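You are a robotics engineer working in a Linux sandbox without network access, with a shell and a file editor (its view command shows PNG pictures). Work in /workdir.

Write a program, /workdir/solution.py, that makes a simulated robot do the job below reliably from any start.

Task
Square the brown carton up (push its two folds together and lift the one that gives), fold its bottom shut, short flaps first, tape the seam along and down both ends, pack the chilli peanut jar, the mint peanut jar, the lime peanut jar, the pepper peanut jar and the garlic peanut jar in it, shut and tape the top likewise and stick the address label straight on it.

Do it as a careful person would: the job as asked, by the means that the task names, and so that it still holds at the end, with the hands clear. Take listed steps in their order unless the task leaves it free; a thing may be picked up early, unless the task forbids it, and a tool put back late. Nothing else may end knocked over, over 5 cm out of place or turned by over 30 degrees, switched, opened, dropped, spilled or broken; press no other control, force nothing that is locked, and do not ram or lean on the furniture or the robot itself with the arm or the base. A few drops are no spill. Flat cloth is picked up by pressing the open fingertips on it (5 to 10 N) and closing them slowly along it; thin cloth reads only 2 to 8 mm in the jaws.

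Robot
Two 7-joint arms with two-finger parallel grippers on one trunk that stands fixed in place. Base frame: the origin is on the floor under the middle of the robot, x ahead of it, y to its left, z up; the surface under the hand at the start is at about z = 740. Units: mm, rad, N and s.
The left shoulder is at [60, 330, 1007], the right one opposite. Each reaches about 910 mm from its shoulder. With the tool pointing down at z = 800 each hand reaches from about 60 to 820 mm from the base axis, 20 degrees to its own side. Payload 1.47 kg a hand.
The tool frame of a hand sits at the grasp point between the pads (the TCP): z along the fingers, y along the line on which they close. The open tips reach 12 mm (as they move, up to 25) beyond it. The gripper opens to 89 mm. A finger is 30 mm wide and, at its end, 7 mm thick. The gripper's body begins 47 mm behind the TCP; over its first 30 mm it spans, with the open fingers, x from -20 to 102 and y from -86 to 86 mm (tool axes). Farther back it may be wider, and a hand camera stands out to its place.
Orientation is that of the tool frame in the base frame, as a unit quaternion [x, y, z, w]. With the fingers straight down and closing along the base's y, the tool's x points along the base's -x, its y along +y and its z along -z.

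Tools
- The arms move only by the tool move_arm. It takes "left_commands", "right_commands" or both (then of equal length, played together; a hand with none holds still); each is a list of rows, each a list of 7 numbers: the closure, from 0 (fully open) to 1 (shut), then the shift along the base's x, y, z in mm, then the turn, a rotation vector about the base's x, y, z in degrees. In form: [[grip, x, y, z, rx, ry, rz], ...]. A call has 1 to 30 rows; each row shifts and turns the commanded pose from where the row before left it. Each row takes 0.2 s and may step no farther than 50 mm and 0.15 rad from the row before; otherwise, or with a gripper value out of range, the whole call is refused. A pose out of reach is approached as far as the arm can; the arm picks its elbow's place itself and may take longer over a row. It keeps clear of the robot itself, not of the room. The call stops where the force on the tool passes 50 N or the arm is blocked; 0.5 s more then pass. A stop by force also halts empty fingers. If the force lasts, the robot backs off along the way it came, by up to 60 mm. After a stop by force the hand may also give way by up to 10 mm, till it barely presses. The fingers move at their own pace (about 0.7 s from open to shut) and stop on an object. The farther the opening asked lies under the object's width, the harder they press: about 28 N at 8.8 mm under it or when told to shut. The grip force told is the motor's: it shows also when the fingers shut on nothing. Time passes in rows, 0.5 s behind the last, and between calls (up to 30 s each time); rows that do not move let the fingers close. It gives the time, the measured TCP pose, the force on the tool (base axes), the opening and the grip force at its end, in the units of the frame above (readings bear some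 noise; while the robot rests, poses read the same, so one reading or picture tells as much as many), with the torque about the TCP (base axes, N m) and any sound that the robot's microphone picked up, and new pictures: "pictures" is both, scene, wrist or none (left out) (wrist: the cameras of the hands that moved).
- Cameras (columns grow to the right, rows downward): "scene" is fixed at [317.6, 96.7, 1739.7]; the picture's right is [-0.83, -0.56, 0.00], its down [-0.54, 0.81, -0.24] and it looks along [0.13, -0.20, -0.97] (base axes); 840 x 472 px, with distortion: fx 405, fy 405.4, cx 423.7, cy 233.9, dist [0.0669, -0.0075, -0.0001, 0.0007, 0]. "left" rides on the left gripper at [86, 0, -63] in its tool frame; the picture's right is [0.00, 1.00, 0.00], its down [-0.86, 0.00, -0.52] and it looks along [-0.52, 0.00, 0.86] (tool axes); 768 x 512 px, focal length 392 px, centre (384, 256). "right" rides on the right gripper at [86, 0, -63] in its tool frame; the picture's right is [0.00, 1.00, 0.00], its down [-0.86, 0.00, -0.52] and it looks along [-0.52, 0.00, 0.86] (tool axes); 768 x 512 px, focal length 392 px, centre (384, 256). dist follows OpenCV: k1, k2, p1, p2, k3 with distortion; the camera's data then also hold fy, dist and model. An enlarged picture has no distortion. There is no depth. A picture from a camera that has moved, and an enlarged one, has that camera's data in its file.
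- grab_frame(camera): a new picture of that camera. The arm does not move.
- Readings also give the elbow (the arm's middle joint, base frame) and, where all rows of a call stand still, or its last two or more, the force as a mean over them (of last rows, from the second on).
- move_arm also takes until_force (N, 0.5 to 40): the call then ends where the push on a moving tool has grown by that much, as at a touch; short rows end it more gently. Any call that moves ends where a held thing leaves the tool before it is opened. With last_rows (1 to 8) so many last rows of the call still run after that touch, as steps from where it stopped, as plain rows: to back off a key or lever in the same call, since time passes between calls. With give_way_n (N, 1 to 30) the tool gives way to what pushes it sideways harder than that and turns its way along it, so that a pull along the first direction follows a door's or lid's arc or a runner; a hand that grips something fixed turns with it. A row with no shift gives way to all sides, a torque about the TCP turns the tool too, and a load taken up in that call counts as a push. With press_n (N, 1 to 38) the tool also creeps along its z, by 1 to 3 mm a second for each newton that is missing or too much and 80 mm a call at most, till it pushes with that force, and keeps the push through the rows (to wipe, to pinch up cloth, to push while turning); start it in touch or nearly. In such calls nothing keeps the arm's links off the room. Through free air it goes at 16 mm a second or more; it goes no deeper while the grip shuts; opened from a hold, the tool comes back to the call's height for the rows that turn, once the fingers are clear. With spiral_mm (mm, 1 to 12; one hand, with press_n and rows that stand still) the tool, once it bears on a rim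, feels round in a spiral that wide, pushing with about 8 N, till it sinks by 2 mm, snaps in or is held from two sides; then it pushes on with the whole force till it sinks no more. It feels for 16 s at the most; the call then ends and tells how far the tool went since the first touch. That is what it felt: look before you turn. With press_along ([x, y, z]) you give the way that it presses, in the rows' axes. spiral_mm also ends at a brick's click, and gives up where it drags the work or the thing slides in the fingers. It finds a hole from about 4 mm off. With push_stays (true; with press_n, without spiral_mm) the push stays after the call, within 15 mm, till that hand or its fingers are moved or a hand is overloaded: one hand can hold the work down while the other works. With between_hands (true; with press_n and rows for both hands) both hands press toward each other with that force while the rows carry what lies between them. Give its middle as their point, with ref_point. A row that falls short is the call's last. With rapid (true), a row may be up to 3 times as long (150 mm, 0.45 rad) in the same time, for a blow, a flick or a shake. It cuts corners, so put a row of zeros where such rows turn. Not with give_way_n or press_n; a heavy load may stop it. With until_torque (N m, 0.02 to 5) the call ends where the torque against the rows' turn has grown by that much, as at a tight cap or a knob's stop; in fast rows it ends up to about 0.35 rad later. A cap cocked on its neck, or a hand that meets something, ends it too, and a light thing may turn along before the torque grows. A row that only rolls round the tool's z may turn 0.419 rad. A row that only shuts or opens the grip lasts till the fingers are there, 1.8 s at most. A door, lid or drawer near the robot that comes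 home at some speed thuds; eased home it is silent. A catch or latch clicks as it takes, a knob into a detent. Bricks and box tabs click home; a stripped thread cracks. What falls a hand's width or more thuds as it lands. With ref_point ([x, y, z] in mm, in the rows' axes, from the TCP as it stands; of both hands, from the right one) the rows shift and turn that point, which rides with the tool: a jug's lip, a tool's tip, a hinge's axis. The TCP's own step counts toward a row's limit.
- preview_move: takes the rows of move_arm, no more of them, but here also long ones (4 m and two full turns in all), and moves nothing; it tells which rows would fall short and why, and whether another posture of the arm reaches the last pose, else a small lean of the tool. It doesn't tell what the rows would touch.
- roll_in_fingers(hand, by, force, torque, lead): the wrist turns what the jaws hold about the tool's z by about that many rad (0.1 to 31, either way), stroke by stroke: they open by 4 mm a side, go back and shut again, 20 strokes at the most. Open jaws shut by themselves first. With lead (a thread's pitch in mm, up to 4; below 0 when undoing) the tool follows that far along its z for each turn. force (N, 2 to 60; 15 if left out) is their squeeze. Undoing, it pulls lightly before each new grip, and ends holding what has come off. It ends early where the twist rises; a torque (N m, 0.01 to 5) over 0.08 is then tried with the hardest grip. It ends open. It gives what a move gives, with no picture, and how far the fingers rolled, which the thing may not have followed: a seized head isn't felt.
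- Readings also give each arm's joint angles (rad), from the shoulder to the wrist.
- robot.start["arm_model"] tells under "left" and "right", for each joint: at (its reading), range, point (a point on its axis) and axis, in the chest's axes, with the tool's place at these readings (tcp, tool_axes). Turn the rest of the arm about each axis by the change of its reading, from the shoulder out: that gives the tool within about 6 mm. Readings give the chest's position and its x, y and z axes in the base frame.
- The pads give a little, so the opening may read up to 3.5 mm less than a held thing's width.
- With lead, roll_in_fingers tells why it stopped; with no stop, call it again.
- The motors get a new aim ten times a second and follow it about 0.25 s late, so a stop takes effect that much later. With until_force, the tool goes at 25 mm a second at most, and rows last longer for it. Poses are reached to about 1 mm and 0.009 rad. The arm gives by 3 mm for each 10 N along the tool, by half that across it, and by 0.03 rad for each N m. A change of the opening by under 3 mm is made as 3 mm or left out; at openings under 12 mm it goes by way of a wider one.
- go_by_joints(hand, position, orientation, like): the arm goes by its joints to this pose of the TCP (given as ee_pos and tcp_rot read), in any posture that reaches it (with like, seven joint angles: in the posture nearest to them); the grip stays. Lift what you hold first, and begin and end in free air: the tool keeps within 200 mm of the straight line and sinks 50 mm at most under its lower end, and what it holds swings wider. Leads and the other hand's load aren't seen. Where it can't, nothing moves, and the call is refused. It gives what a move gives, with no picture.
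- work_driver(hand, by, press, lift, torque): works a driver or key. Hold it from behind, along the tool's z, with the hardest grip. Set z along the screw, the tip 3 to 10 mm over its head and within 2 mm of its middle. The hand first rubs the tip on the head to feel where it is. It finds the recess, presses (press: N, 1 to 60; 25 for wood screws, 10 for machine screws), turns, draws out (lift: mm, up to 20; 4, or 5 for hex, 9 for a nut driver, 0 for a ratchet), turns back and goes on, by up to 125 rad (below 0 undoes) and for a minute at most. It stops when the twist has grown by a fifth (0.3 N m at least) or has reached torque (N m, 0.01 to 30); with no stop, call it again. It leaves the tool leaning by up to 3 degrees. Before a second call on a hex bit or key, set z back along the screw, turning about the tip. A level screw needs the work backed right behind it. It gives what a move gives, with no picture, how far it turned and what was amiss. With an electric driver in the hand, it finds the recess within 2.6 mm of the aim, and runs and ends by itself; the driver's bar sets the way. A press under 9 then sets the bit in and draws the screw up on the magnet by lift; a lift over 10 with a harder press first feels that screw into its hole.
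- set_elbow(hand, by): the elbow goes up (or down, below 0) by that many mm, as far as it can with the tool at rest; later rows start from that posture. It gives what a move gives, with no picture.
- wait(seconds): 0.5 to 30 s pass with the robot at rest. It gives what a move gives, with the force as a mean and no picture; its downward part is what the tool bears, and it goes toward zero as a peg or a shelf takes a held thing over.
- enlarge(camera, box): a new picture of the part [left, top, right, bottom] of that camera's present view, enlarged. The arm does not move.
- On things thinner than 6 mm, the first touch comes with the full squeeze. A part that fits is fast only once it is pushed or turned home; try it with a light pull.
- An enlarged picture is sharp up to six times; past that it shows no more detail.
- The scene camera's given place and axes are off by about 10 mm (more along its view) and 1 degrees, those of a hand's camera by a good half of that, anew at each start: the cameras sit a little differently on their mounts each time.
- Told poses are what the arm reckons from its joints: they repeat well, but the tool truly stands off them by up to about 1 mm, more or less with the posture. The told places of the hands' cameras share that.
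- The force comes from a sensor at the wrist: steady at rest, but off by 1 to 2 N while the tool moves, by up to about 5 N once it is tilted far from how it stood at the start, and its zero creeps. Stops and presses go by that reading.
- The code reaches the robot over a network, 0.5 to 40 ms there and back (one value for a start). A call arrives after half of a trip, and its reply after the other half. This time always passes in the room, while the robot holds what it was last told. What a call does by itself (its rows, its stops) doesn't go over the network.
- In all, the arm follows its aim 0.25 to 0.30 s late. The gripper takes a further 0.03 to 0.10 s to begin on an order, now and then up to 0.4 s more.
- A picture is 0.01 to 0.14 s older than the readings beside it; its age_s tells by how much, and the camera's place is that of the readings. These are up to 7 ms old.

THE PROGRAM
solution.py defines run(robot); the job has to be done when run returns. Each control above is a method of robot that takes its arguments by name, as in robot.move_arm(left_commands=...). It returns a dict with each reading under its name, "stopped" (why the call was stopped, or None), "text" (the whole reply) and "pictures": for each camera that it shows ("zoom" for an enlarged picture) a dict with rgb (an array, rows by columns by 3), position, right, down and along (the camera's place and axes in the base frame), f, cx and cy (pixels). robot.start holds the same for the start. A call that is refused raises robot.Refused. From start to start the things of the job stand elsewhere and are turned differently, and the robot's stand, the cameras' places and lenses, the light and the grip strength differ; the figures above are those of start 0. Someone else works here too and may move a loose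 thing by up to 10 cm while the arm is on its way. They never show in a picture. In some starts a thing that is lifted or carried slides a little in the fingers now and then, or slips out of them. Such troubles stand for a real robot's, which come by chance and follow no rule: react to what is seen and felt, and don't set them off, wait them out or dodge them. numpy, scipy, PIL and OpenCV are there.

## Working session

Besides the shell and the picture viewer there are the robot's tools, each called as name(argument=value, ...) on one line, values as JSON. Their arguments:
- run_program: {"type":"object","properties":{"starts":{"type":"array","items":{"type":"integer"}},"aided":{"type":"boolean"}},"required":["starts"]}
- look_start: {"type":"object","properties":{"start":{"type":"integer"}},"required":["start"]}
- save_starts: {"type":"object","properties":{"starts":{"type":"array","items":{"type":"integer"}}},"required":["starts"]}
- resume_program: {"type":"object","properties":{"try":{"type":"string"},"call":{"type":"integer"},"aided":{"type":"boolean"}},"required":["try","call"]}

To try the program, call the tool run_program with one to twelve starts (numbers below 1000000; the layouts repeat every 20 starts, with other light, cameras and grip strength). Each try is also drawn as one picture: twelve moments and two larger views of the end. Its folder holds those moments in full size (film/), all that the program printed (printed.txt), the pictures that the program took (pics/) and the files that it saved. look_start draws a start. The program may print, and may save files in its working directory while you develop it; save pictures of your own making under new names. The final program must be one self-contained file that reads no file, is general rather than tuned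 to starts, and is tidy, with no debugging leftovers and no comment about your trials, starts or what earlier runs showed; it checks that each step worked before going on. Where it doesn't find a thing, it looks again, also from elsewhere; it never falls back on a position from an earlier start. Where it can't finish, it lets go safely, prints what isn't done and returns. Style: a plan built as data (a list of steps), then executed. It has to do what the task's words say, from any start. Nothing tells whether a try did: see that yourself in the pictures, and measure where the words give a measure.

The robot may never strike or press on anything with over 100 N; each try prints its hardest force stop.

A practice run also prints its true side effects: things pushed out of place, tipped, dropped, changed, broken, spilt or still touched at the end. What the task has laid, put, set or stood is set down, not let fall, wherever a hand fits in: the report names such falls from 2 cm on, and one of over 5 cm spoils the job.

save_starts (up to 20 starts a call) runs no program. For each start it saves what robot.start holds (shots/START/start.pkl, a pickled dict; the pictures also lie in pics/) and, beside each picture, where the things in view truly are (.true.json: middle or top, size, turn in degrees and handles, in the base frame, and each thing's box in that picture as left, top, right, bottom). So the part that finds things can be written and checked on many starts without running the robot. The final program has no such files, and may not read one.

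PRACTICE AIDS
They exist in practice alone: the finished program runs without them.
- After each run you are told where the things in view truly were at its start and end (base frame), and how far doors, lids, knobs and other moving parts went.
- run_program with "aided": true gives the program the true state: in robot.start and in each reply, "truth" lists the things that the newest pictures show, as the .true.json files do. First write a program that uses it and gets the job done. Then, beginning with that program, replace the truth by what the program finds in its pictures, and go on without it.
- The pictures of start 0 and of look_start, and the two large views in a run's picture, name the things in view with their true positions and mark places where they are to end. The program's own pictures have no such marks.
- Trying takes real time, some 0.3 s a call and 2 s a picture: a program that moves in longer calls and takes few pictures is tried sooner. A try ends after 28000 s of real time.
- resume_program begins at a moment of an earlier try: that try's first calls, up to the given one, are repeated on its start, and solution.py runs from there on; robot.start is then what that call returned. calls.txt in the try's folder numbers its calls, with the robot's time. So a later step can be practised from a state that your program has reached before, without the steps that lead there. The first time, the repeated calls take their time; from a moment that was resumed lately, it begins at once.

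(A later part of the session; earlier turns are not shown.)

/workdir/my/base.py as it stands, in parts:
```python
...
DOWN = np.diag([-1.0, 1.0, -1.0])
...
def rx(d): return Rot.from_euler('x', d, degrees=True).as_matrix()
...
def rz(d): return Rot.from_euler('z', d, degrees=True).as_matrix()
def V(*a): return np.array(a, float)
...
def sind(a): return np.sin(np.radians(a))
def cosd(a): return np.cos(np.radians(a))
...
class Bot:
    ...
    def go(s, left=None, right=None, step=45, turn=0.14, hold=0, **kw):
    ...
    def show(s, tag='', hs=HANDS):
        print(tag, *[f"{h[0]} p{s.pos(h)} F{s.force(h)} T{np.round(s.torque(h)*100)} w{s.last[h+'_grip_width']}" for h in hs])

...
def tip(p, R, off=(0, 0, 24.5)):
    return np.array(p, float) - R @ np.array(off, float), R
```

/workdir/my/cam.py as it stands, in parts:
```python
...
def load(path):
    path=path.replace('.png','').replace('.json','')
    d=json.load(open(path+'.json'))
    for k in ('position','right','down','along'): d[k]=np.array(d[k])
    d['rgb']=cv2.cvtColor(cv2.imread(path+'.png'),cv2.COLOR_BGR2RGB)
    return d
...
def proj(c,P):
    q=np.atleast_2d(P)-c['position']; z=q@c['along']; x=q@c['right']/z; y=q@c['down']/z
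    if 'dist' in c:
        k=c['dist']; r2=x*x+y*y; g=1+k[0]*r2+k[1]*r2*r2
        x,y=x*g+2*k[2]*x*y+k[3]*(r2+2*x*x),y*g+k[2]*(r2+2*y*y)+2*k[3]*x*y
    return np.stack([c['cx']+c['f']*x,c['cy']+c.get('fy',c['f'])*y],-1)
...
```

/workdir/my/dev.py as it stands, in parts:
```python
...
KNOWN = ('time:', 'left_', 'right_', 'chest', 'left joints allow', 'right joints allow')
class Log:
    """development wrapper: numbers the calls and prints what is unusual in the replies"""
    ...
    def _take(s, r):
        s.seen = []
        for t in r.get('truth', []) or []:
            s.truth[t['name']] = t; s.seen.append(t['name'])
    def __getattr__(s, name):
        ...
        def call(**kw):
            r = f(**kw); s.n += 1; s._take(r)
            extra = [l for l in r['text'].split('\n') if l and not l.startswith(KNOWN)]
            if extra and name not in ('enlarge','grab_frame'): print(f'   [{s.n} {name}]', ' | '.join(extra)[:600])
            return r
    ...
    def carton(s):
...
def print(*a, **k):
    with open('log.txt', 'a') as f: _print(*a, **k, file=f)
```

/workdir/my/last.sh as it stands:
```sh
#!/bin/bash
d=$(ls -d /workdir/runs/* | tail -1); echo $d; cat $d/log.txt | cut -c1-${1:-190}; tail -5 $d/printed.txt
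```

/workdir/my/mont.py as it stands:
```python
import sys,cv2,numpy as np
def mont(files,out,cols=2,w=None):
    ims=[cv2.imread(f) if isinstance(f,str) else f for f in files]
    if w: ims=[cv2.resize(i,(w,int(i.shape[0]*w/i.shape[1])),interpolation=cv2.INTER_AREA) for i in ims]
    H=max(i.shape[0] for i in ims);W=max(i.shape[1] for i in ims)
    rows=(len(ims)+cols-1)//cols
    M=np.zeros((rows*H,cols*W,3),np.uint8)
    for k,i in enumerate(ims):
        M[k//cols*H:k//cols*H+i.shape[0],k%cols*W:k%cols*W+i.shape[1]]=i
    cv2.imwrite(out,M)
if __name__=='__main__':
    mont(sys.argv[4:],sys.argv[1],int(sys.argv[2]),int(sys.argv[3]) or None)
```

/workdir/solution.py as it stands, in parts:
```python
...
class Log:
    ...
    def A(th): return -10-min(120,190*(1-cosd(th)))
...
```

```bash
/workdir/my/last.sh
```

```text
/workdir/runs/008_start15
 l p[464.1  -0.  766.3] F[ 0.4  0.3 -0.5] T[-2.  7.  2.] w0.0 r p[ 474.6 -449.1  765.5] F[-0.2  0.  -0.1] T[ 0. -2.  0.] w0.0
 l p[465.1 -10.  767.6] F[-3.3 11.9  7. ] T[20. 10. -7.] w0.0 r p[ 475.  -440.1  766.3] F[  0.3 -12.   -1. ] T[-14.   0.   7.] w0.0
10 l p[465.6 -10.  767.9] F[-2.3 13.3  7.7] T[15. 13. -3.] w0.0 r p[ 474.7 -439.6  790.4] F[ 0.2 -8.6 -0.7] T[-9.  0.  3.] w0.0
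20 l p[467.1 -14.9 768.6] F[-1.1 14.9  7.8] T[23. 12.  0.] w0.0 r p[ 474.7 -441.6  821.4] F[ 0.2 -9.3  0. ] T[-17.  -1.   0.] w0.0
30 l p[468.3 -23.4 768.8] F[-1.2 18.3  8.1] T[30.  6. -2.] w0.0 r p[ 475.5 -445.6  850.3] F[  0.1 -13.3   1.7] T[-19.  -6.   0.] w0.0
40 l p[469.1 -32.1 768.1] F[-1.7 25.8 10.4] T[50.  9. -5.] w0.0 r p[ 475.9 -449.6  877.3] F[  0.3 -18.    4. ] T[-24.  -1.  -1.] w0.0
50 l p[467.8 -62.9 773.9] F[-0.5 12.  11.7] T[ 3.  7. -1.] w0.0 r p[ 475.4 -443.1  896.3] F[-0.4 -6.6  2.6] T[-8. -4.  1.] w0.0
60 l p[469.6 -84.1 774.7] F[-0.4 15.3 12.2] T[4. 5. 0.] w0.0 r p[ 476.1 -444.4  915.4] F[-0.4 -8.6  6.2] T[ 0. -2. -1.] w0.0
   carton [479.0, -207.0, 742.0] yaw -91.0 tilt 0 inside [434.0, -207.0, 838.0] yaw -91.0  Bb=-0 Fb=0 Lb=-0 Rb=-0 Bt=-0 Lt=-0 Bw=125 Lw=55
70 l p[ 470.6 -104.   773.6] F[-0.1 17.2 11.9] T[ 1. -1.  4.] w0.0 r p[ 476.8 -439.5  932.6] F[ 0.3 -8.8 10.1] T[ 3.  1. -2.] w0.0
80 l p[ 466.  -101.   772.6] F[-1.3 15.  -0.6] T[24. -8.  1.] w0.0 r p[ 478.6 -406.7  945.1] F[-1.  -7.4 17.6] T[15.  3. 10.] w0.0
90 l p[465.3 -99.  780.5] F[-1.9  9.6  0.6] T[ 28. -10.   7.] w0.0 r p[ 478.3 -371.   950.1] F[-2.  -2.8 20.3] T[22.  7.  8.] w0.0
   carton [477.0, -238.0, 748.0] yaw -89.0 tilt 3 inside [433.0, -244.0, 845.0] yaw -89.0  Bb=-0 Lb=-0 Rb=-0 Bt=-0 Lt=-0 Rt=-0 Bw=88 Lw=92
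100 l p[464.1 -96.7 787.4] F[-0.5  2.1  0.4] T[30. -7. 10.] w0.0 r p[ 478.  -334.4  947.7] F[-3.4  1.7 22.2] T[27.  4.  8.] w0.0
   [15 move_arm] the left forearm leant on something, up to 21 N | stops so far: 1 | stopped in row 4 (left hand): the arm was blocked (forearm on something outside); the commanded pose is n
110 l p[463.4 -94.5 788.9] F[-1.3  0.3  1.8] T[ 38. -13.  19.] w0.0 r p[ 477.7 -319.8  944.2] F[ 0.1 -0.7 -0.2] T[-6.  0.  0.] w0.0
   [16 move_arm] the left forearm leant on something, up to 46 N | hardest press of base, trunk or arm so far: 45 N | stops so far: 2 | stopped in row 2 (left hand): the arm was blocked (han
120 l p[ 461.2 -107.3  790.6] F[-1.1  3.1  0.3] T[ 4. -8. 15.] w0.0 r p[ 478.8 -319.8  943.5] F[-0.2 -3.8  0.3] T[-5. -2.  4.] w0.0
   carton [476.0, -275.0, 749.0] yaw -87.0 tilt 2 inside [432.0, -274.0, 846.0] yaw -87.0  Bb=-0 Lb=-0 Rb=-0 Bt=0 Lt=-0 Rt=-0 Bw=66 Lw=114
   [18 move_arm] the left forearm leant on something, up to 25 N | hardest press of base, trunk or arm so far: 45 N | stops so far: 3 | stopped in row 3 (left hand): the arm was blocked (for
110 l p[ 461.4 -104.4  790.4] F[-1.2  1.9  0.7] T[16. -9. 16.] w0.0 r p[ 478.9 -317.   940.1] F[-0.1 -2.8  0.1] T[-6.  0.  1.] w0.0
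   [19 move_arm] the left forearm leant on something, up to 54 N | hardest press of base, trunk or arm so far: 53 N | stops so far: 4 | stopped in row 3 (left hand): the arm was blocked (for
100 l p[ 457.4 -107.1  794. ] F[-1.4  2.3  0.9] T[ 13. -11.  19.] w0.0 r p[ 477.8 -320.3  937.5] F[ 0.  -2.8 -0.2] T[-8.  0.  2.] w0.0
   [20 move_arm] the left forearm leant on something, up to 34 N | hardest press of base, trunk or arm so far: 53 N | stops so far: 5 | stopped in row 2 (left hand): the arm was blocked (han
90 l p[ 455.2 -106.1  793.2] F[-1.1  0.   1.3] T[39. -9. 14.] w0.0 r p[ 477.2 -321.7  937.3] F[ 0.1 -1.4 -0.3] T[-1.  0.  1.] w0.0
   [21 move_arm] the left forearm leant on something, up to 12 N | hardest press of base, trunk or arm so far: 53 N | stops so far: 5
80 l p[ 465.8 -108.5  776.8] F[-0.8 -0.3  1.1] T[ 12. -10.   6.] w0.0 r p[ 482.4 -402.1  950. ] F[ 5.  -0.7 21.1] T[ 23. -11.  -2.] w0.0
   [22 move_arm] hardest press of base, trunk or arm so far: 53 N | stops so far: 5
70 l p[ 465.6 -109.9  769.1] F[-0.5 -0.1  0.7] T[ 4. -7.  3.] w0.0 r p[ 484.2 -436.9  945.3] F[ 6.4 -5.9 26.2] T[ 23. -13.  -3.] w0.0
   [23 move_arm] hardest press of base, trunk or arm so far: 53 N | stops so far: 5
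60 l p[465.1 -89.4 768.9] F[-0.1 -0.1  0.1] T[ 1. -2.  0.] w0.0 r p[ 484.7 -448.   941.9] F[ -1.8 -14.3  46. ] T[33.  1. 10.] w0.0
   [24 move_arm] hardest press of base, trunk or arm so far: 53 N | stops so far: 5
   carton [473.0, -266.0, 742.0] yaw -86.0 tilt 0 inside [428.0, -269.0, 838.0] yaw -86.0  Bb=0 Lb=-0 Bt=0 Ft=1 Lt=-0 Bw=107 Lw=73 | gun [505.0, -535.0, 769.0] yaw 0.0 tilt 0 h [[411.0, -552
   [25 wait] hardest press of base, trunk or arm so far: 53 N | stops so far: 5
   [26 move_arm] hardest press of base, trunk or arm so far: 53 N | stops so far: 5
   carton [472.0, -263.0, 742.0] yaw -86.0 tilt 0 inside [428.0, -266.0, 838.0] yaw -86.0  Bb=0 Lb=-0 Bt=0 Ft=1 Lt=-0 Bw=108 Lw=72 | gun [505.0, -535.0, 769.0] yaw 0.0 tilt 0 h [[411.0, -552
```

```bash
cd /workdir/runs/008_start15; ls pics/*scene.png; python3 ../../my/mont.py ../../my/b.png 2 0 $(ls pics/*_scene.png | tail -5|head -4)
```

```text
pics/000_scene.png
pics/012_scene.png
pics/017_scene.png
pics/021_scene.png
pics/029_scene.png
pics/032_scene.png
```

View /workdir/my/b.png

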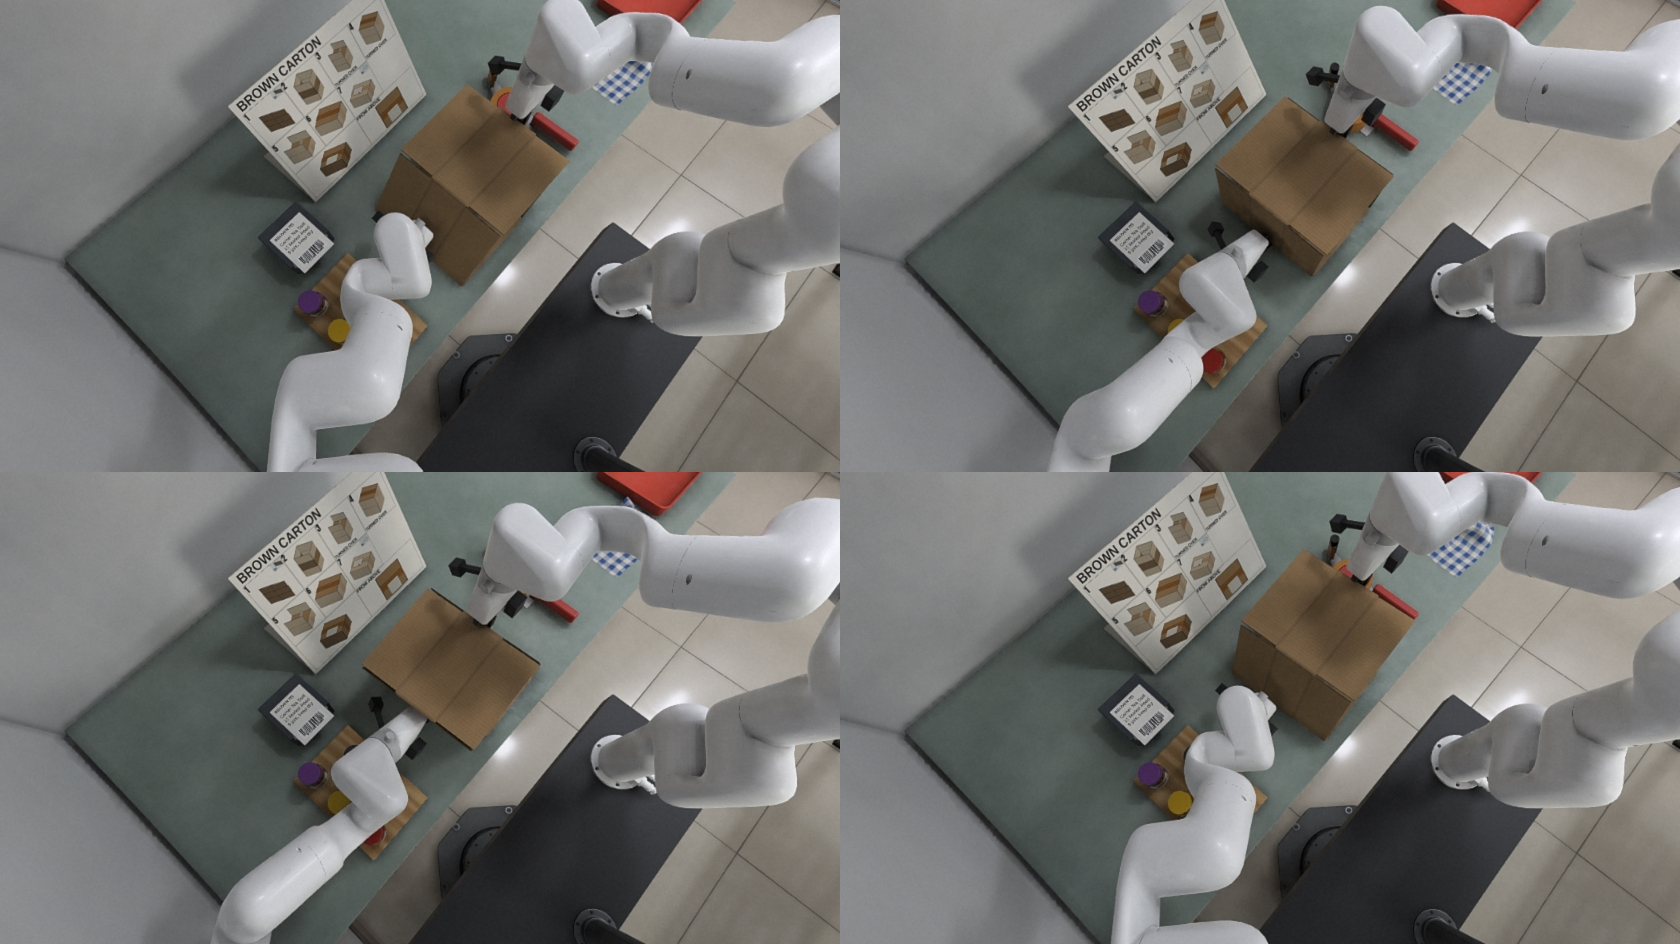

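```bash
cd /workdir; python3 - <<'E'
import pickle,numpy as np
from scipy.spatial.transform import Rotation as Rot
np.set_printoptions(precision=3,suppress=True)
def fk(m,q):
    R=np.eye(3);t=np.zeros(3);out=[]
    for i in range(7):
        p=np.array(m['point'][i]);a=np.array(m['axis'][i])
        out.append((R@p+t,R@a))
        Ri=Rot.from_rotvec(a*(q[i]-m['at'][i])).as_matrix()
        t=t+R@(p-Ri@p);R=R@Ri
    return R@np.array(m['tcp'])+t,R@np.array(m['tool_axes']).T,out
d=pickle.load(open('shots/0/start.pkl','rb'))
for h in ('left','right'):
    m=d['arm_model'][h]
    p,R,o=fk(m,np.zeros(7)); print(h,p,R); 
    for a in o: print('  ',a)
print(fk(d['arm_model']['right'],[2.021, -1.159, -1.845, 0.969, -0.84, 1.642, 1.382])[0]+[0,0,1007])
print(fk(d['arm_model']['left'],[0.182, 0.161, -0.173, 2.543, 0.065, 0.44, -1.621])[0]+[0,0,1007])
E
```

```text
left [-40.855 330.099 882.219] [[-1.  0.  0.]
 [-0. -1. -0.]
 [ 0. -0.  1.]]
   (array([ 60., 330.,   0.]), array([ 0.,  0., -1.]))
   (array([ 60., 330.,   0.]), array([-0.,  1.,  0.]))
   (array([ 60.005, 330.045, 292.997]), array([-0.,  0., -1.]))
   (array([112.527, 330.062, 292.953]), array([-0.,  1., -0.]))
   (array([ 35.05 , 330.068, 635.466]), array([-0., -0., -1.]))
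   (array([ 35.05 , 330.068, 635.466]), array([-0.,  1.,  0.]))
   (array([-40.905, 330.03 , 732.419]), array([-0.,  0., -1.]))
right [ -41.137 -330.235  882.269] [[-1.  0. -0.]
 [-0. -1. -0.]
 [-0. -0.  1.]]
   (array([  60., -330.,    0.]), array([0., 0., 1.]))
   (array([  60., -330.,    0.]), array([0., 1., 0.]))
   (array([  60.028, -330.008,  293.   ]), array([-0., -0.,  1.]))
   (array([ 112.5  , -330.004,  292.985]), array([-0.,  1.,  0.]))
   (array([  34.928, -330.074,  635.496]), array([-0., -0.,  1.]))
   (array([  34.928, -330.074,  635.496]), array([-0.,  1.,  0.]))
   (array([ -41.053, -330.138,  732.469]), array([-0., -0.,  1.]))
[ 619.819 -645.188  912.306]
[450.225 330.034 764.388]
```

```bash
cd /workdir; cat > my/kin.py <<'E'
import numpy as np, cv2
from scipy.spatial.transform import Rotation as Rot
PT=np.array([[0,0,0],[0,0,0],[0,0,293],[52.5,0,293],[-25,0,635.5],[-25,0,635.5],[-101,0,732.5]],float)
TCP=np.array([-101,0,882.3]); R0=np.diag([-1.,-1,1])
LO=np.array([-3.054,-2.024,-3.054,-0.052,-3.054,-1.658,-3.054]); HI=np.array([3.054,2.059,3.054,3.159,3.054,3.106,3.054])
def base(h): return np.array([60,330 if h=='left' else -330,1007.])
def axes(h):
    s=-1 if h=='left' else 1
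    return np.array([[0,0,s],[0,1,0],[0,0,s],[0,1,0],[0,0,s],[0,1,0],[0,0,s]],float)
def rotm(a,t):
    K=np.array([[0,-a[2],a[1]],[a[2],0,-a[0]],[-a[1],a[0],0]]); return np.eye(3)+np.sin(t)*K+(1-np.cos(t))*K@K
def fk(h,q):
    R=np.eye(3);t=base(h);A=axes(h);F=[];P=[];W=[]
    for i in range(7):
        P.append(R@PT[i]+t);W.append(R@A[i])
        Ri=rotm(A[i],q[i]); t=t+R@(PT[i]-Ri@PT[i]);R=R@Ri;F.append((R,t))
    p=R@TCP+t;P=np.array(P);W=np.array(W)
    J=np.vstack([np.cross(W,p-P).T,W.T])
    return p,R@R0,J,F
def ik(h,p,R,q,it=60,pref=None,k=0.0):
    q=np.array(q,float)
    for _ in range(it):
        a,B,J,_F=fk(h,q); e=np.r_[(p-a)/300,Rot.from_matrix(R@B.T).as_rotvec()]; J=J.copy(); J[:3]/=300
        n=np.linalg.norm(e)
        if n<2e-4 and k==0: break
        if n>0.3: e*=0.3/n
        w=np.ones(7)
        for rep in range(3):
            Jw=J*w; Ji=Jw.T@np.linalg.inv(Jw@Jw.T+1e-4*np.eye(6)); dq=w*(Ji@e)
            if k: dq+=w*((np.eye(7)-Ji@Jw)@(k*((pref if pref is not None else (LO+HI)/2)-q)))
            bad=((q+dq<LO)|(q+dq>HI))&(w>0)
            if not bad.any(): break
            w[bad]=0
        q=np.clip(q+dq,LO,HI)
    a,B,_J,_F=fk(h,q)
    return q,np.linalg.norm(p-a)+300*np.linalg.norm(Rot.from_matrix(R@B.T).as_rotvec())
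# link, from, to, radius (zero pose coordinates)
CAPS=[(0,(0,0,-267),(0,0,0),50),(1,(0,0,0),(0,70,0),50),(1,(0,70,0),(0,60,60),50),(1,(0,60,60),(0,0,120),48),(1,(0,0,120),(0,0,200),46),
      (2,(0,0,200),(52.5,0,293),46),(3,(52.5,0,293),(52.5,-70,293),44),(3,(52.5,-70,293),(-25,-30,380),44),(3,(-25,-30,380),(-25,0,420),42),(3,(-25,0,420),(-25,0,490),40),
      (4,(-25,0,490),(-25,60,570),33),(4,(-25,60,570),(-25,65,635.5),36),(5,(-25,60,635.5),(-25,0,635.5),40),(5,(-25,0,635.5),(-101,0,630),39),(5,(-101,0,630),(-101,0,725),38)]
HAND=[((0,-17,-130),(0,17,-130),33),((0,-25,-70),(0,25,-70),27),((0,-22,-100),(0,22,-100),30),((95,0,-78),(95,0,-78),22),((90,0,-80),(35,0,-125),8),((-42,0,-95),(-42,0,-110),17)]
def caps(h,q,width=0,mirror=False):
    p,R,J,F=fk(h,q);out=[]
    m=np.array([1,-1 if mirror else 1,1])
    for l,a,b,r in CAPS:
        Q,t=F[l]; out.append((Q@(m*a)+t,Q@(m*b)+t,r,l))
    for a,b,r in HAND: out.append((R@np.array(a,float)+p,R@np.array(b,float)+p,r,7))
    e=12+12.5*np.sqrt(max(0,1-(width/89)**2))
    for s in (1,-1):
        for x in (-9,9): out.append((R@np.array([x,s*(width/2+5),e-6])+p,R@np.array([x,s*(width/2+7),e-50])+p,6,8))
        out.append((R@np.array([0,s*(width/2+9),e-50])+p,R@np.array([0,s*(44+width*0.38),-40-width*0.35])+p,9,8))
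    return out
E
python3 - <<'E'
import sys,pickle; sys.path.insert(0,'my')
from cam import *; from kin import *; from mont import mont
def draw(c,im,cs):
    for a,b,r,l in cs:
        for t in np.linspace(0,1,4):
            P=a+(b-a)*t; u=proj(c,P)[0]; z=(P-c['position'])@c['along']
            if z>50: cv2.circle(im,(int(u[0]),int(u[1])),int(r*c['f']/z),[(255,0,0),(0,0,255),(0,160,0)][l%3],1)
ims=[]
for s in (3,4,9,6):
    d=pickle.load(open(f'shots/{s}/start.pkl','rb')); c=d['pictures']['scene']; im=c['rgb'][:,:,::-1].copy()
    for h in ('left','right'): draw(c,im,caps(h,d[h+'_joint angles'],89))
    ims.append(im)
mont(ims,'my/a.png',2)
E
```

```text
(no output)
```

View /workdir/my/a.png

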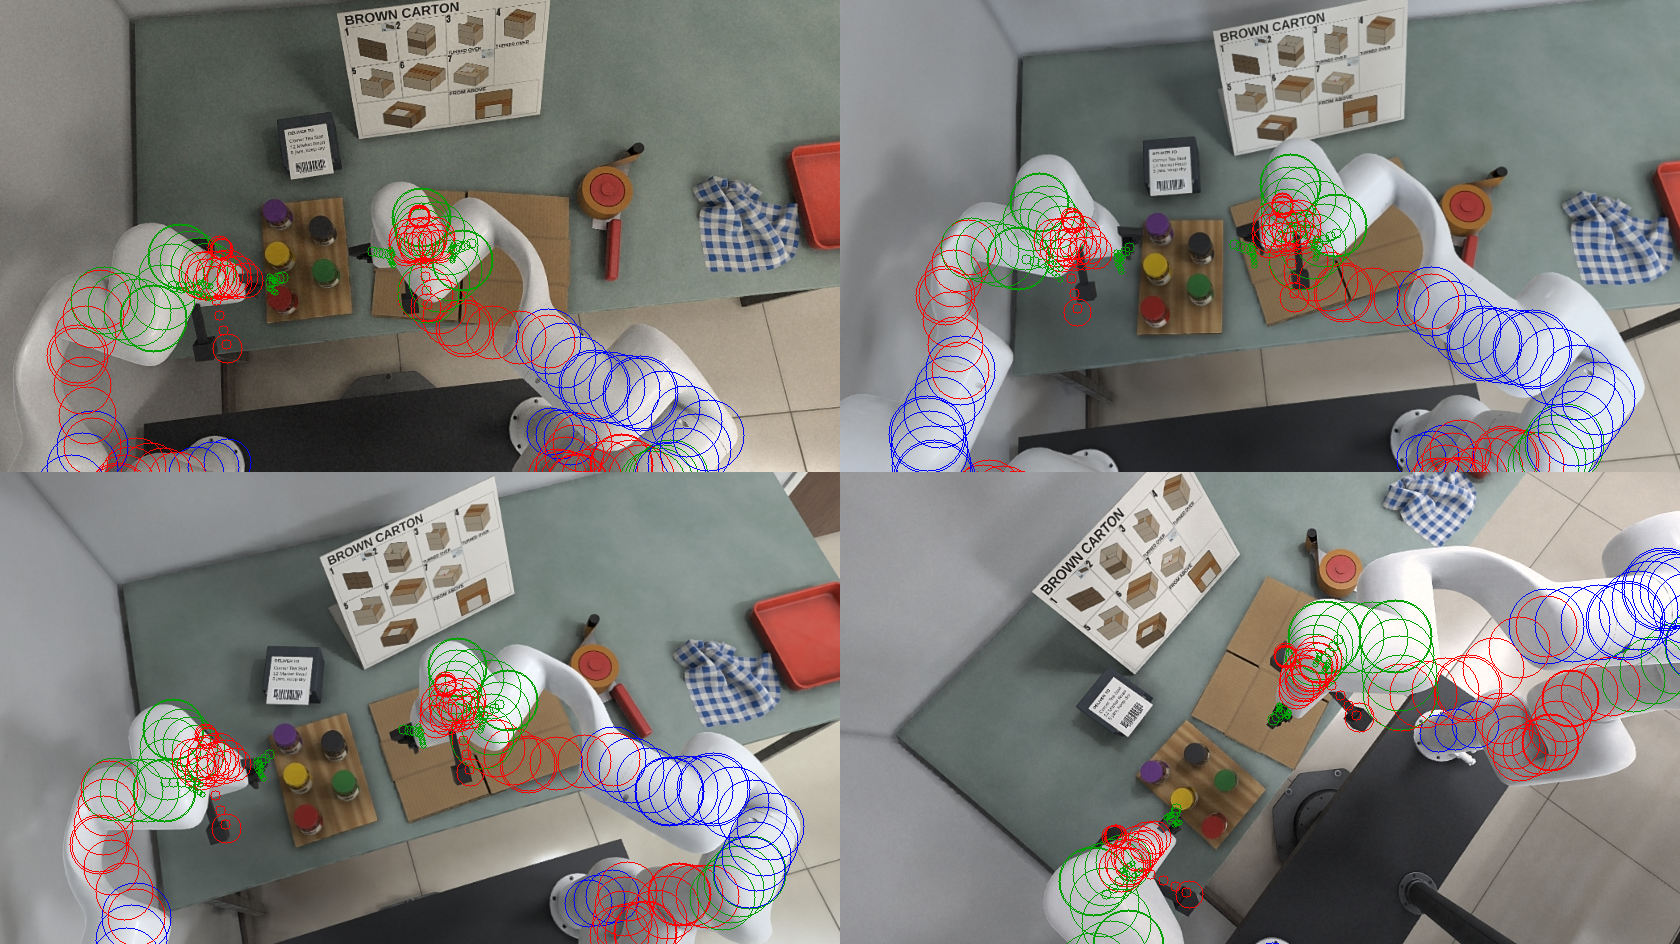

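```bash
cd /workdir; python3 - <<'E'
s=open('my/kin.py').read()
a=s.index('CAPS='); b=s.index('HAND=')
s=s[:a]+'''CAPS=[(0,(0,0,-267),(0,0,0),50),(1,(0,0,0),(0,-90,0),50),(1,(0,-90,0),(0,-75,70),48),(1,(0,-75,70),(0,0,130),46),(1,(0,0,130),(0,0,200),46),
      (2,(0,0,200),(52.5,0,293),47),(3,(52.5,0,293),(52.5,80,293),46),(3,(52.5,80,293),(-25,40,370),45),(3,(-25,40,370),(-25,0,400),43),(3,(-25,0,400),(-25,0,480),42),
      (4,(-25,0,480),(-25,70,550),32),(4,(-25,70,550),(-25,82,635.5),34),(5,(-25,70,635.5),(-25,-10,635.5),39),(5,(-25,-5,635.5),(-101,0,630),39),(5,(-101,0,630),(-101,0,725),38)]
'''+s[b:]
s=s.replace("def caps(h,q,width=0,mirror=False):","def caps(h,q,width=0):\n    mirror=h=='right'")
s+='''
def seg_pts(cs,step=15):
    P=[];Rr=[];L=[]
    for a,b,r,l in cs:
        n=int(np.linalg.norm(b-a)/step)+2
        for t in np.linspace(0,1,n): P.append(a+(b-a)*t);Rr.append(r);L.append(l)
    return np.array(P),np.array(Rr),np.array(L)
def box_dist(P,c,half,R=np.eye(3)):
    q=np.abs((P-np.array(c,float))@R)-np.array(half,float)
    return np.linalg.norm(np.maximum(q,0),axis=1)+np.minimum(q.max(1),0)
_l=Rot.from_euler('y',20,degrees=True).as_matrix()
WORLD={'table':((650,-400,640),(355,950,100),np.eye(3)),'jars':((460,120,783),(135,80,43),np.eye(3)),'feeder':((705,95,777),(65,85,38),np.eye(3)),
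       'leaflet':((797,-220,872),(4,210,141),_l),'trunk':((40,0,640),(140,470,100),np.eye(3)),'wall':((500,680,1000),(1000,100,1000),np.eye(3))}
def clear(h,q,width=0,extra={},minlink=1,maxlink=8):
    P,r,L=seg_pts(caps(h,q,width)); k=(L>=minlink)&(L<=maxlink); P,r,L=P[k],r[k],L[k]; out={}
    for n,(c,hf,R) in {**WORLD,**extra}.items():
        d=box_dist(P,c,hf,R)-r; i=d.argmin(); out[n]=(round(d[i]),int(L[i]))
    return out
def self_clear(h,q,width=0):
    P,r,L=seg_pts(caps(h,q,width)); D=np.linalg.norm(P[:,None]-P[None],axis=2)-r[:,None]-r[None]
    m=((L[:,None]<=1)&(L[None]>=4))|((L[:,None]<=3)&(L[None]>=7))|((L[:,None]==4)&(L[None]>=7))
    return D[m].min()
def pair_clear(ql,qr,wl=0,wr=0):
    P,r,L=seg_pts(caps('left',ql,wl)); Q,s,M=seg_pts(caps('right',qr,wr))
    D=np.linalg.norm(P[:,None]-Q[None],axis=2)-r[:,None]-s[None]; i=np.unravel_index(D.argmin(),D.shape)
    return round(D.min()),int(L[i[0]]),int(M[i[1]])
def view(items,boxes,s=0.45):
    """three orthographic views; items: list of capsule lists"""
    ims=[]
    for eu,ev,ou,ov,W,H in (((0,-1,0),(-1,0,0),600,950,1400,1100),((0,-1,0),(0,0,-1),600,1600,1400,900),((1,0,0),(0,0,-1),150,1600,1150,900)):
        eu=np.array(eu);ev=np.array(ev);im=np.full((int(1100*s),int(W*s),3),255,np.uint8); dep=np.cross(eu,ev)
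        f=lambda P:(int((P@eu+ou)*s),int((P@ev+ov)*s))
        for c,hf,R in boxes:
            C=[np.array(c)+R@(np.array(hf)*[i,j,k]) for i in(1,-1) for j in(1,-1) for k in(1,-1)]
            for i in range(8):
                for j in (1,2,4):
                    if i^j>i: cv2.line(im,f(C[i]),f(C[i^j]),(0,90,160),1)
        for k,cs in enumerate(items):
            for a,b,r,l in sorted(cs,key=lambda c:-(c[0]+c[1])@dep):
                col=[(230,170,170),(170,170,230),(120,200,120)][k%3]
                cv2.line(im,f(a),f(b),(60,60,60),int(2*r*s)+2); cv2.line(im,f(a),f(b),col,max(1,int(2*r*s)))
        ims.append(im)
    return np.hstack(ims)
'''
open('my/kin.py','w').write(s)
s=open('my/dev.py').read()
s=s.replace("r = f(**kw); s.n += 1; s._take(r)","r = f(**kw); s.n += 1; s._take(r)\n            with open('states.jsonl', 'a') as fh: fh.write(json.dumps({'n': s.n, 'call': name, **{k: v for k, v in r.items() if k not in ('pictures', 'text')}}) + '\\n')")
s=s.replace("not l.startswith(KNOWN)]","not l.startswith(KNOWN) and 'so far' not in l]")
open('my/dev.py','w').write(s)
E
python3 - <<'E'
import sys,pickle; sys.path.insert(0,'my')
from cam import *; from kin import *; from mont import mont
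def draw(c,im,cs,sh):
    for a,b,r,l in cs:
        for t in np.linspace(0,1,3):
            P=a+(b-a)*t; u=proj(c,P)[0]+sh; z=(P-c['position'])@c['along']
            if z>50: cv2.circle(im,(int(u[0]),int(u[1])),int(r*c['f']/z),[(255,0,0),(0,0,255),(0,160,0)][l%3],1)
ims=[]
for s,sh in ((9,(-8,-6)),(6,(0,0))):
    d=pickle.load(open(f'shots/{s}/start.pkl','rb')); c=d['pictures']['scene']; im=c['rgb'][:,:,::-1].copy()
    for h in ('left','right'): draw(c,im,caps(h,d[h+'_joint angles'],89),sh)
    ims.append(im)
c=load('runs/003_start15/pics/016_scene'); im=c['rgb'][:,:,::-1].copy()
draw(c,im,caps('right',[2.021, -1.159, -1.845, 0.969, -0.84, 1.642, 1.382],89),(0,0)); ims.append(im)
mont(ims,'my/a.png',2)
E
```

```text
(no output)
```

View /workdir/my/a.png

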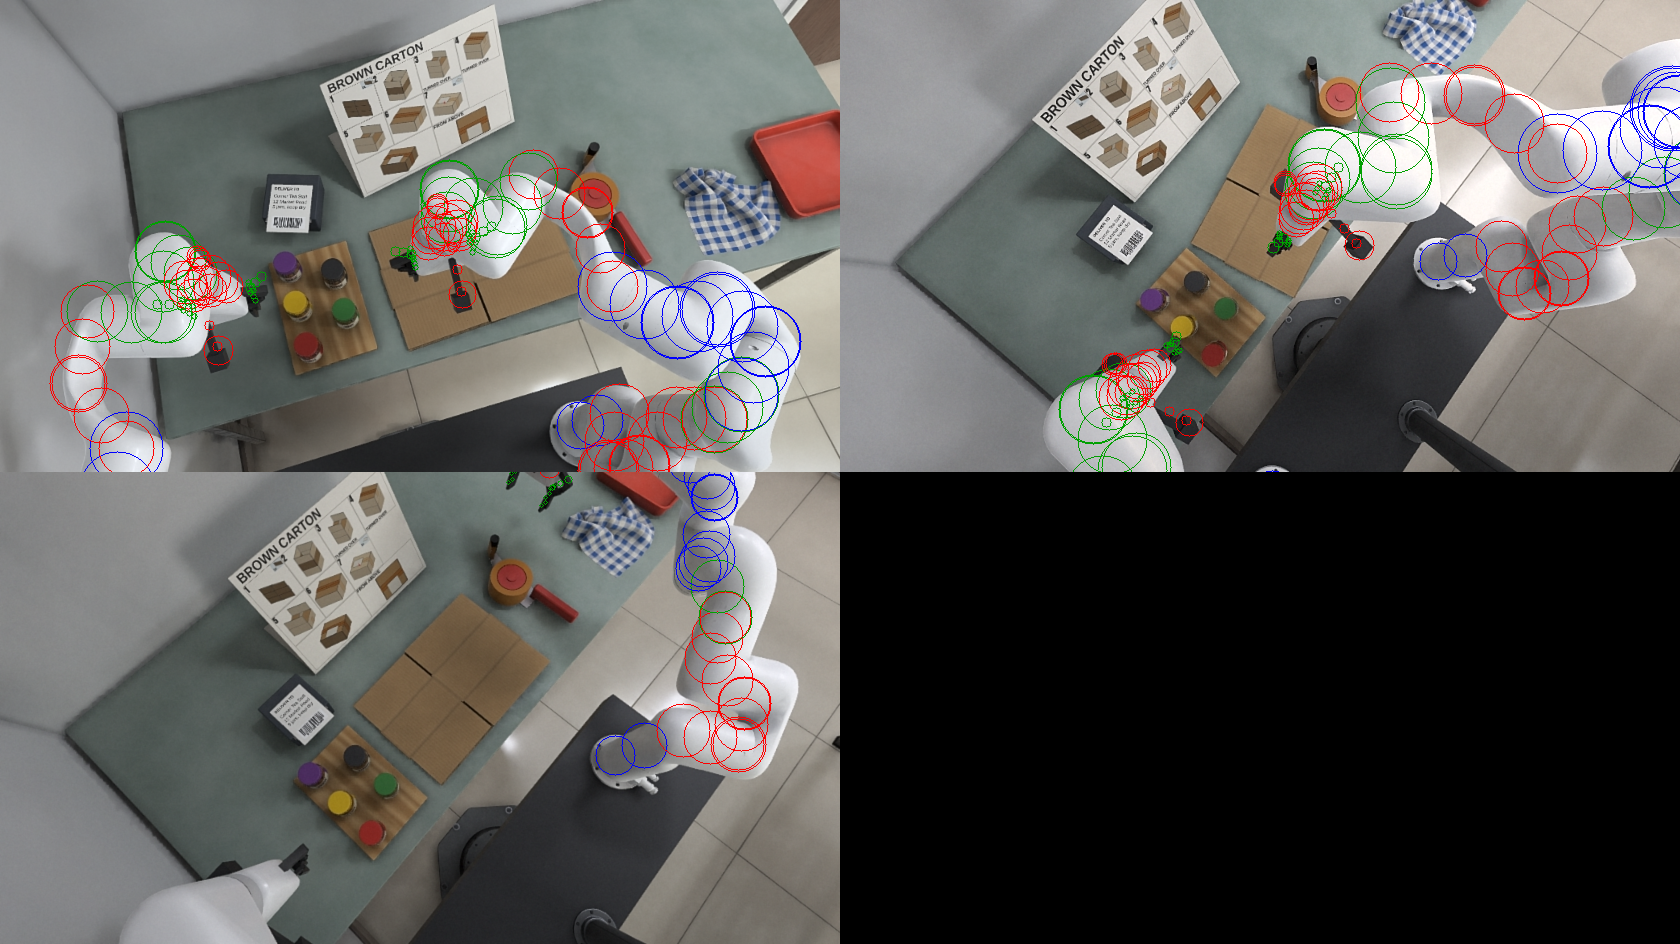

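```bash
cd /workdir; cat > my/plan.py <<'E'
import sys; sys.path.insert(0,'/workdir/my')
from kin import *
from base import *
from mont import mont
Q0={'left':np.array([0.466,-0.337,-0.098,2.079,-0.033,1.398,-2.761]),'right':np.array([1.421,-0.49,-0.848,2.121,-0.368,1.374,-2.431])}
rng=np.random.default_rng(0)
def sols(h,p,R,n=60):
    out=[]
    for i in range(n):
        q=LO+(HI-LO)*rng.random(7); q[1]=rng.uniform(-1,1); q[3]=rng.uniform(.5,2.5)
        q,e=ik(h,p,R,q,it=50)
        if e<1: out.append(q)
    return out
def follow(h,q,poses,k=0.0,pref=None):
    out=[]
    for p,R in poses:
        a,B,_,_=fk(h,q); rv=Rot.from_matrix(R@B.T).as_rotvec(); n=int(max(np.linalg.norm(p-a)/40,np.linalg.norm(rv)/.15))+1
        for i in range(1,n+1):
            pp,RR=a+(p-a)*i/n,Rot.from_rotvec(rv*i/n).as_matrix()@B
            if k: q,e=ik(h,pp,RR,q,it=3,k=k,pref=pref)
            q,e=ik(h,pp,RR,q)
        out.append((q,e))
    return out
def worst(c):
    k=min(c,key=lambda n:c[n][0]); return (k,)+c[k]
np.set_printoptions(precision=2,suppress=True,linewidth=200)
E
python3 - <<'E'
import sys; sys.path.insert(0,'my')
from plan import *
for g,A in ((120,-130),(135,-130),(135,-170)):
    R=rx(90-g)@rz(270)@DOWN
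    p,R=tip(V(465,A+10,765),R)
    S=[(min(clear('left',q,minlink=1,maxlink=6)[n][0] for n in('jars','table','feeder','trunk')),q) for q in sols('left',p,R)]
    S.sort(key=lambda a:-a[0]); print(g,A)
    for c,q in S[::max(1,len(S)//8)]: print('  ',c,q,fk('left',q)[3][2][0]@PT[3]+fk('left',q)[3][2][1])
E
```

```text
120 -130
   81 [ 1.81  1.77 -1.67  1.98  2.24  1.79  1.52] [ 41.89  37.42 955.27]
   81 [-0.    1.46  1.53  1.43  1.77 -1.03 -0.17] [ 351.59  278.41 1037.34]
   81 [-1.49 -0.93  2.03  1.93  1.64  1.06  1.29] [  85.66   77.5  1162.53]
   81 [ 1.76  1.17 -1.32  1.94  1.81  1.29  1.32] [  58.72   50.62 1109.72]
   81 [-0.2   0.9   0.96  2.   -0.74  0.34  2.69] [ 311.69  337.33 1165.76]
   81 [0.68 0.53 0.11 1.98 0.92 0.4  1.51] [ 207.62  204.48 1232.96]
   81 [ 0.51  0.89  0.14  1.32 -2.63 -0.69 -1.34] [ 283.73  195.8  1150.32]
   81 [0.26 0.6  0.54 2.03 0.43 0.26 1.84] [ 248.38  252.14 1223.92]
   81 [ 1.8   1.86 -1.72  1.99  2.33  1.86  1.58] [ 45.91  42.83 929.92]
   0 [-3.03 -1.92 -1.06  1.42  1.23 -1.47 -0.22] [337.59 253.79 931.23]
135 -130
   37 [ 0.98  1.02 -0.71  1.67 -1.38 -1.14 -2.24] [ 238.76  124.27 1126.69]
   37 [ 0.04  0.99  0.65  1.54 -2.68 -0.46 -1.61] [ 326.61  287.94 1132.52]
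   37 [-0.1   1.12  1.02  1.53  2.79 -0.45 -0.92] [ 338.99  311.67 1109.14]
   37 [ 0.22  0.89  0.31  1.62 -2.11 -0.56 -2.06] [ 309.63  256.52 1151.54]
   37 [-0.03  1.05  0.82  1.51 -3.05 -0.44 -1.3 ] [ 332.84  299.15 1121.95]
   37 [-1.78 -0.7   2.37  2.02  1.79  0.94  0.95] [ 141.82  125.09 1206.81]
   37 [0.11 0.66 0.68 2.03 1.21 0.26 1.01] [ 266.48  273.73 1213.89]
   37 [ 2.99 -0.83 -2.19  2.11  0.65  0.06  1.4 ] [ 300.29  324.07 1182.58]
   23 [ 2.88 -0.93 -2.16  2.16 -0.04  0.02  1.95] [ 315.48  352.9  1158.03]
135 -170
   60 [ 1.22  1.35 -1.14  1.5  -1.06 -1.4  -1.97] [ 203.56   72.84 1050.16]
   60 [-2.88 -0.98 -2.73  1.45 -2.35 -0.52 -1.78] [ 315.11  239.76 1131.02]
   60 [-3.02 -1.08 -2.39  1.38 -3.01 -0.46 -1.27] [ 329.89  262.12 1112.62]
   60 [ 1.24  1.4  -1.2   1.49 -1.01 -1.44 -1.94] [ 200.07   69.24 1038.42]
   60 [-1.8  -0.74  2.44  1.92  1.79  0.89  1.02] [ 143.87  116.48 1196.69]
   58 [-2.1  -1.09  2.39  1.53 -1.35 -1.13 -2.11] [ 231.65  108.57 1107.54]
   43 [-1.32 -1.76  1.58  2.02  2.53  1.75  1.49] [ 38.44  38.53 950.57]
   23 [ 2.88 -1.15 -2.14  1.97 -0.97  0.14  2.74] [ 340.84  358.23 1101.55]
   18 [ 2.98 -1.   -2.21  2.04 -0.36  0.03  2.28] [ 326.49  330.21 1139.62]
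```

```bash
cd /workdir; cat my/base.py my/dev.py > solution.py; cat >> solution.py <<'E'
def run(robot):
    robot=Log(robot)
    b = Bot(robot)
    b.grip={'left':1,'right':1}
    RR=rz(-90)@DOWN
    def RL(g): return rx(90-g)@rz(270)@DOWN
    def Lp(y,z,g): return tip(V(465,y,z),RL(g),(-15,0,24.5))
    def Rp(y,z): return tip(V(475,y,z),RR,(15,0,24.5))
    b.go(left=[(V(465,60,1000),rz(120)@DOWN),Lp(-2,900,72),Lp(-2,741.5,72)], right=[(V(475,-448,950),RR),Rp(-440,900),Rp(-440,741.5)]); b.show()
    def A(th): return -10-min(140,200*(1-cosd(th)))
    def L(th,sq):
        g=np.interp(th,[0,35,70,110],[72,72,97,135]); h=np.interp(th,[0,70,100,120],[0,0,15,25])
        return Lp(A(th)+1-sq-h*cosd(th),741.5+np.interp(th,[20,60],[0,3])+h*sind(th),g)
    def C(th,sq):
        dn=np.interp(th,[2,60],[8,20])
        return Rp(A(th)-230-190*cosd(th)-2+sq+min(0,dn*cosd(th)),743+190*sind(th)-dn)
    b.go(left=[L(2,7)],right=[C(2,7)],step=3,hold=2); b.show()
    for th in range(10,121,10):
        sq=np.interp(th,[0,40],[7,0])
        b.go(left=[L(th-5,sq),L(th,sq)],right=[C(th-5,sq),C(th,sq)],step=10,hold=2); b.show(th)
        if th in (120,): robot.grab_frame(camera='scene'); robot.carton()
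    l=b.cmd['left']
    for th in range(115,70,-5):
        b.go(right=[C(th,0)],step=10,hold=2); b.show(th)
    b.go(right=[C(70,-30)],left=[(l[0]+V(0,25,40),None)],pictures='scene'); robot.carton()
    robot.wait(seconds=20)
    b.go(right=[(None,None)],pictures='scene'); robot.carton()
E
```

```text
(no output)
```

run_program(starts=[15], aided=true)

```text
start 15: the program ran to its end; ended at 67 s after 28 calls; force stops 2, the hardest at 60 N; side effects: none; picture: runs/009_start15/film.png
truly, at the start (base frame, mm): brown carton middle [475.0, -125.0, 742.0], turned -90.0 degrees; chilli peanut jar middle [373.0, 166.0, 788.0], turned -99.0 degrees; brown carton inside top [430.0, -125.0, 838.0], turned -90.0 degrees; mint peanut jar middle [419.0, 74.0, 788.0], turned -90.0 degrees; lime peanut jar middle [465.0, 166.0, 788.0], turned -81.0 degrees; pepper peanut jar middle [511.0, 74.0, 788.0], turned -99.0 degrees; garlic peanut jar middle [557.0, 166.0, 788.0], turned -90.0 degrees; address label middle [669.0, 85.0, 815.0], turned -90.0 degrees; brown carton left bottom flap middle [380.0, -105.0, 749.0], turned to 0.0 degrees (shut 90.0, open 0.0); brown carton front bottom flap middle [376.0, -125.0, 742.0], turned to 0.0 degrees (shut 90.0, open 0.0); brown carton left wall middle [475.0, -105.0, 749.0], turned to 2.0 degrees (shut 90.0, open 0.0); jar board middle [465.0, 120.0, 745.0], turned -90.0 degrees; brown carton back bottom flap middle [376.0, -315.0, 752.0], turned to 0.0 degrees (shut 90.0, open 0.0); brown carton back wall middle [475.0, -315.0, 752.0], turned to 178.0 degrees (shut 90.0, open 0.0); brown carton left top flap middle [570.0, -105.0, 749.0], turned to 0.0 degrees (shut 90.0, open 0.0); brown carton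 front top flap middle [574.0, -125.0, 742.0], turned to 0.0 degrees (shut 90.0, open 0.0)
truly, at the end (base frame, mm): brown carton middle [471.0, -266.0, 752.0], turned -87.0 degrees; chilli peanut jar middle [373.0, 166.0, 788.0], turned -99.0 degrees; brown carton inside top [424.0, -261.0, 847.0], turned -87.0 degrees; mint peanut jar middle [419.0, 74.0, 788.0], turned -90.0 degrees; lime peanut jar middle [465.0, 166.0, 788.0], turned -81.0 degrees; pepper peanut jar middle [511.0, 74.0, 788.0], turned -99.0 degrees; garlic peanut jar middle [557.0, 166.0, 788.0], turned -90.0 degrees; address label middle [669.0, 85.0, 815.0], turned -90.0 degrees; brown carton back wall middle [480.0, -444.0, 820.0], turned to 164.6 degrees (shut 90.0, open 0.0); brown carton back bottom flap middle [381.0, -450.0, 818.0], turned to 0.3 degrees (shut 90.0, open 0.0); brown carton back top flap middle [578.0, -438.0, 822.0], turned to 0.4 degrees (shut 90.0, open 0.0); brown carton left wall middle [469.0, -240.0, 779.0], turned to 15.4 degrees (shut 90.0, open 0.0); red tape gun middle [505.0, -535.0, 769.0], turned 0.0 degrees; brown carton left top flap middle [564.0, -235.0, 780.0], turned to 0.0 degrees (shut 90.0, open 0.0); brown carton left bottom flap middle [374.0, -245.0, 777.0], turned to -0.4 degrees (shut 90.0, open 0.0); brown carton front top flap middle [569.0, -260.0, 753.0], turned to -0.0 degrees (shut 90.0, open 0.0)
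truly, parts that move: brown carton left bottom flap turns from 90 (shut) to 0 (open) degrees: 0 at the start, -0.5 to 0 on the way, -0.4 at the end; brown carton front bottom flap turns from 90 (shut) to 0 (open) degrees: 0 at the start, 0 to 0.9 on the way, 0.9 at the end; brown carton left wall turns from 90 (shut) to 0 (open) degrees: 2 at the start, 2 to 15.4 on the way, 15.4 at the end; brown carton back bottom flap turns from 90 (shut) to 0 (open) degrees: 0 at the start, 0 to 0.3 on the way, 0.3 at the end; brown carton back wall turns from 90 (shut) to 0 (open) degrees: 178 at the start, 164.6 to 178 on the way, 164.6 at the end; brown carton left top flap turns from 90 (shut) to 0 (open) degrees: 0 at the start, 0 to 0 on the way, 0 at the end; brown carton front top flap turns from 90 (shut) to 0 (open) degrees: 0 at the start, 0 to 0 on the way, -0 at the end; brown carton back top flap turns from 90 (shut) to 0 (open) degrees: 0 at the start, 0 to 0.4 on the way, 0.4 at the end
```

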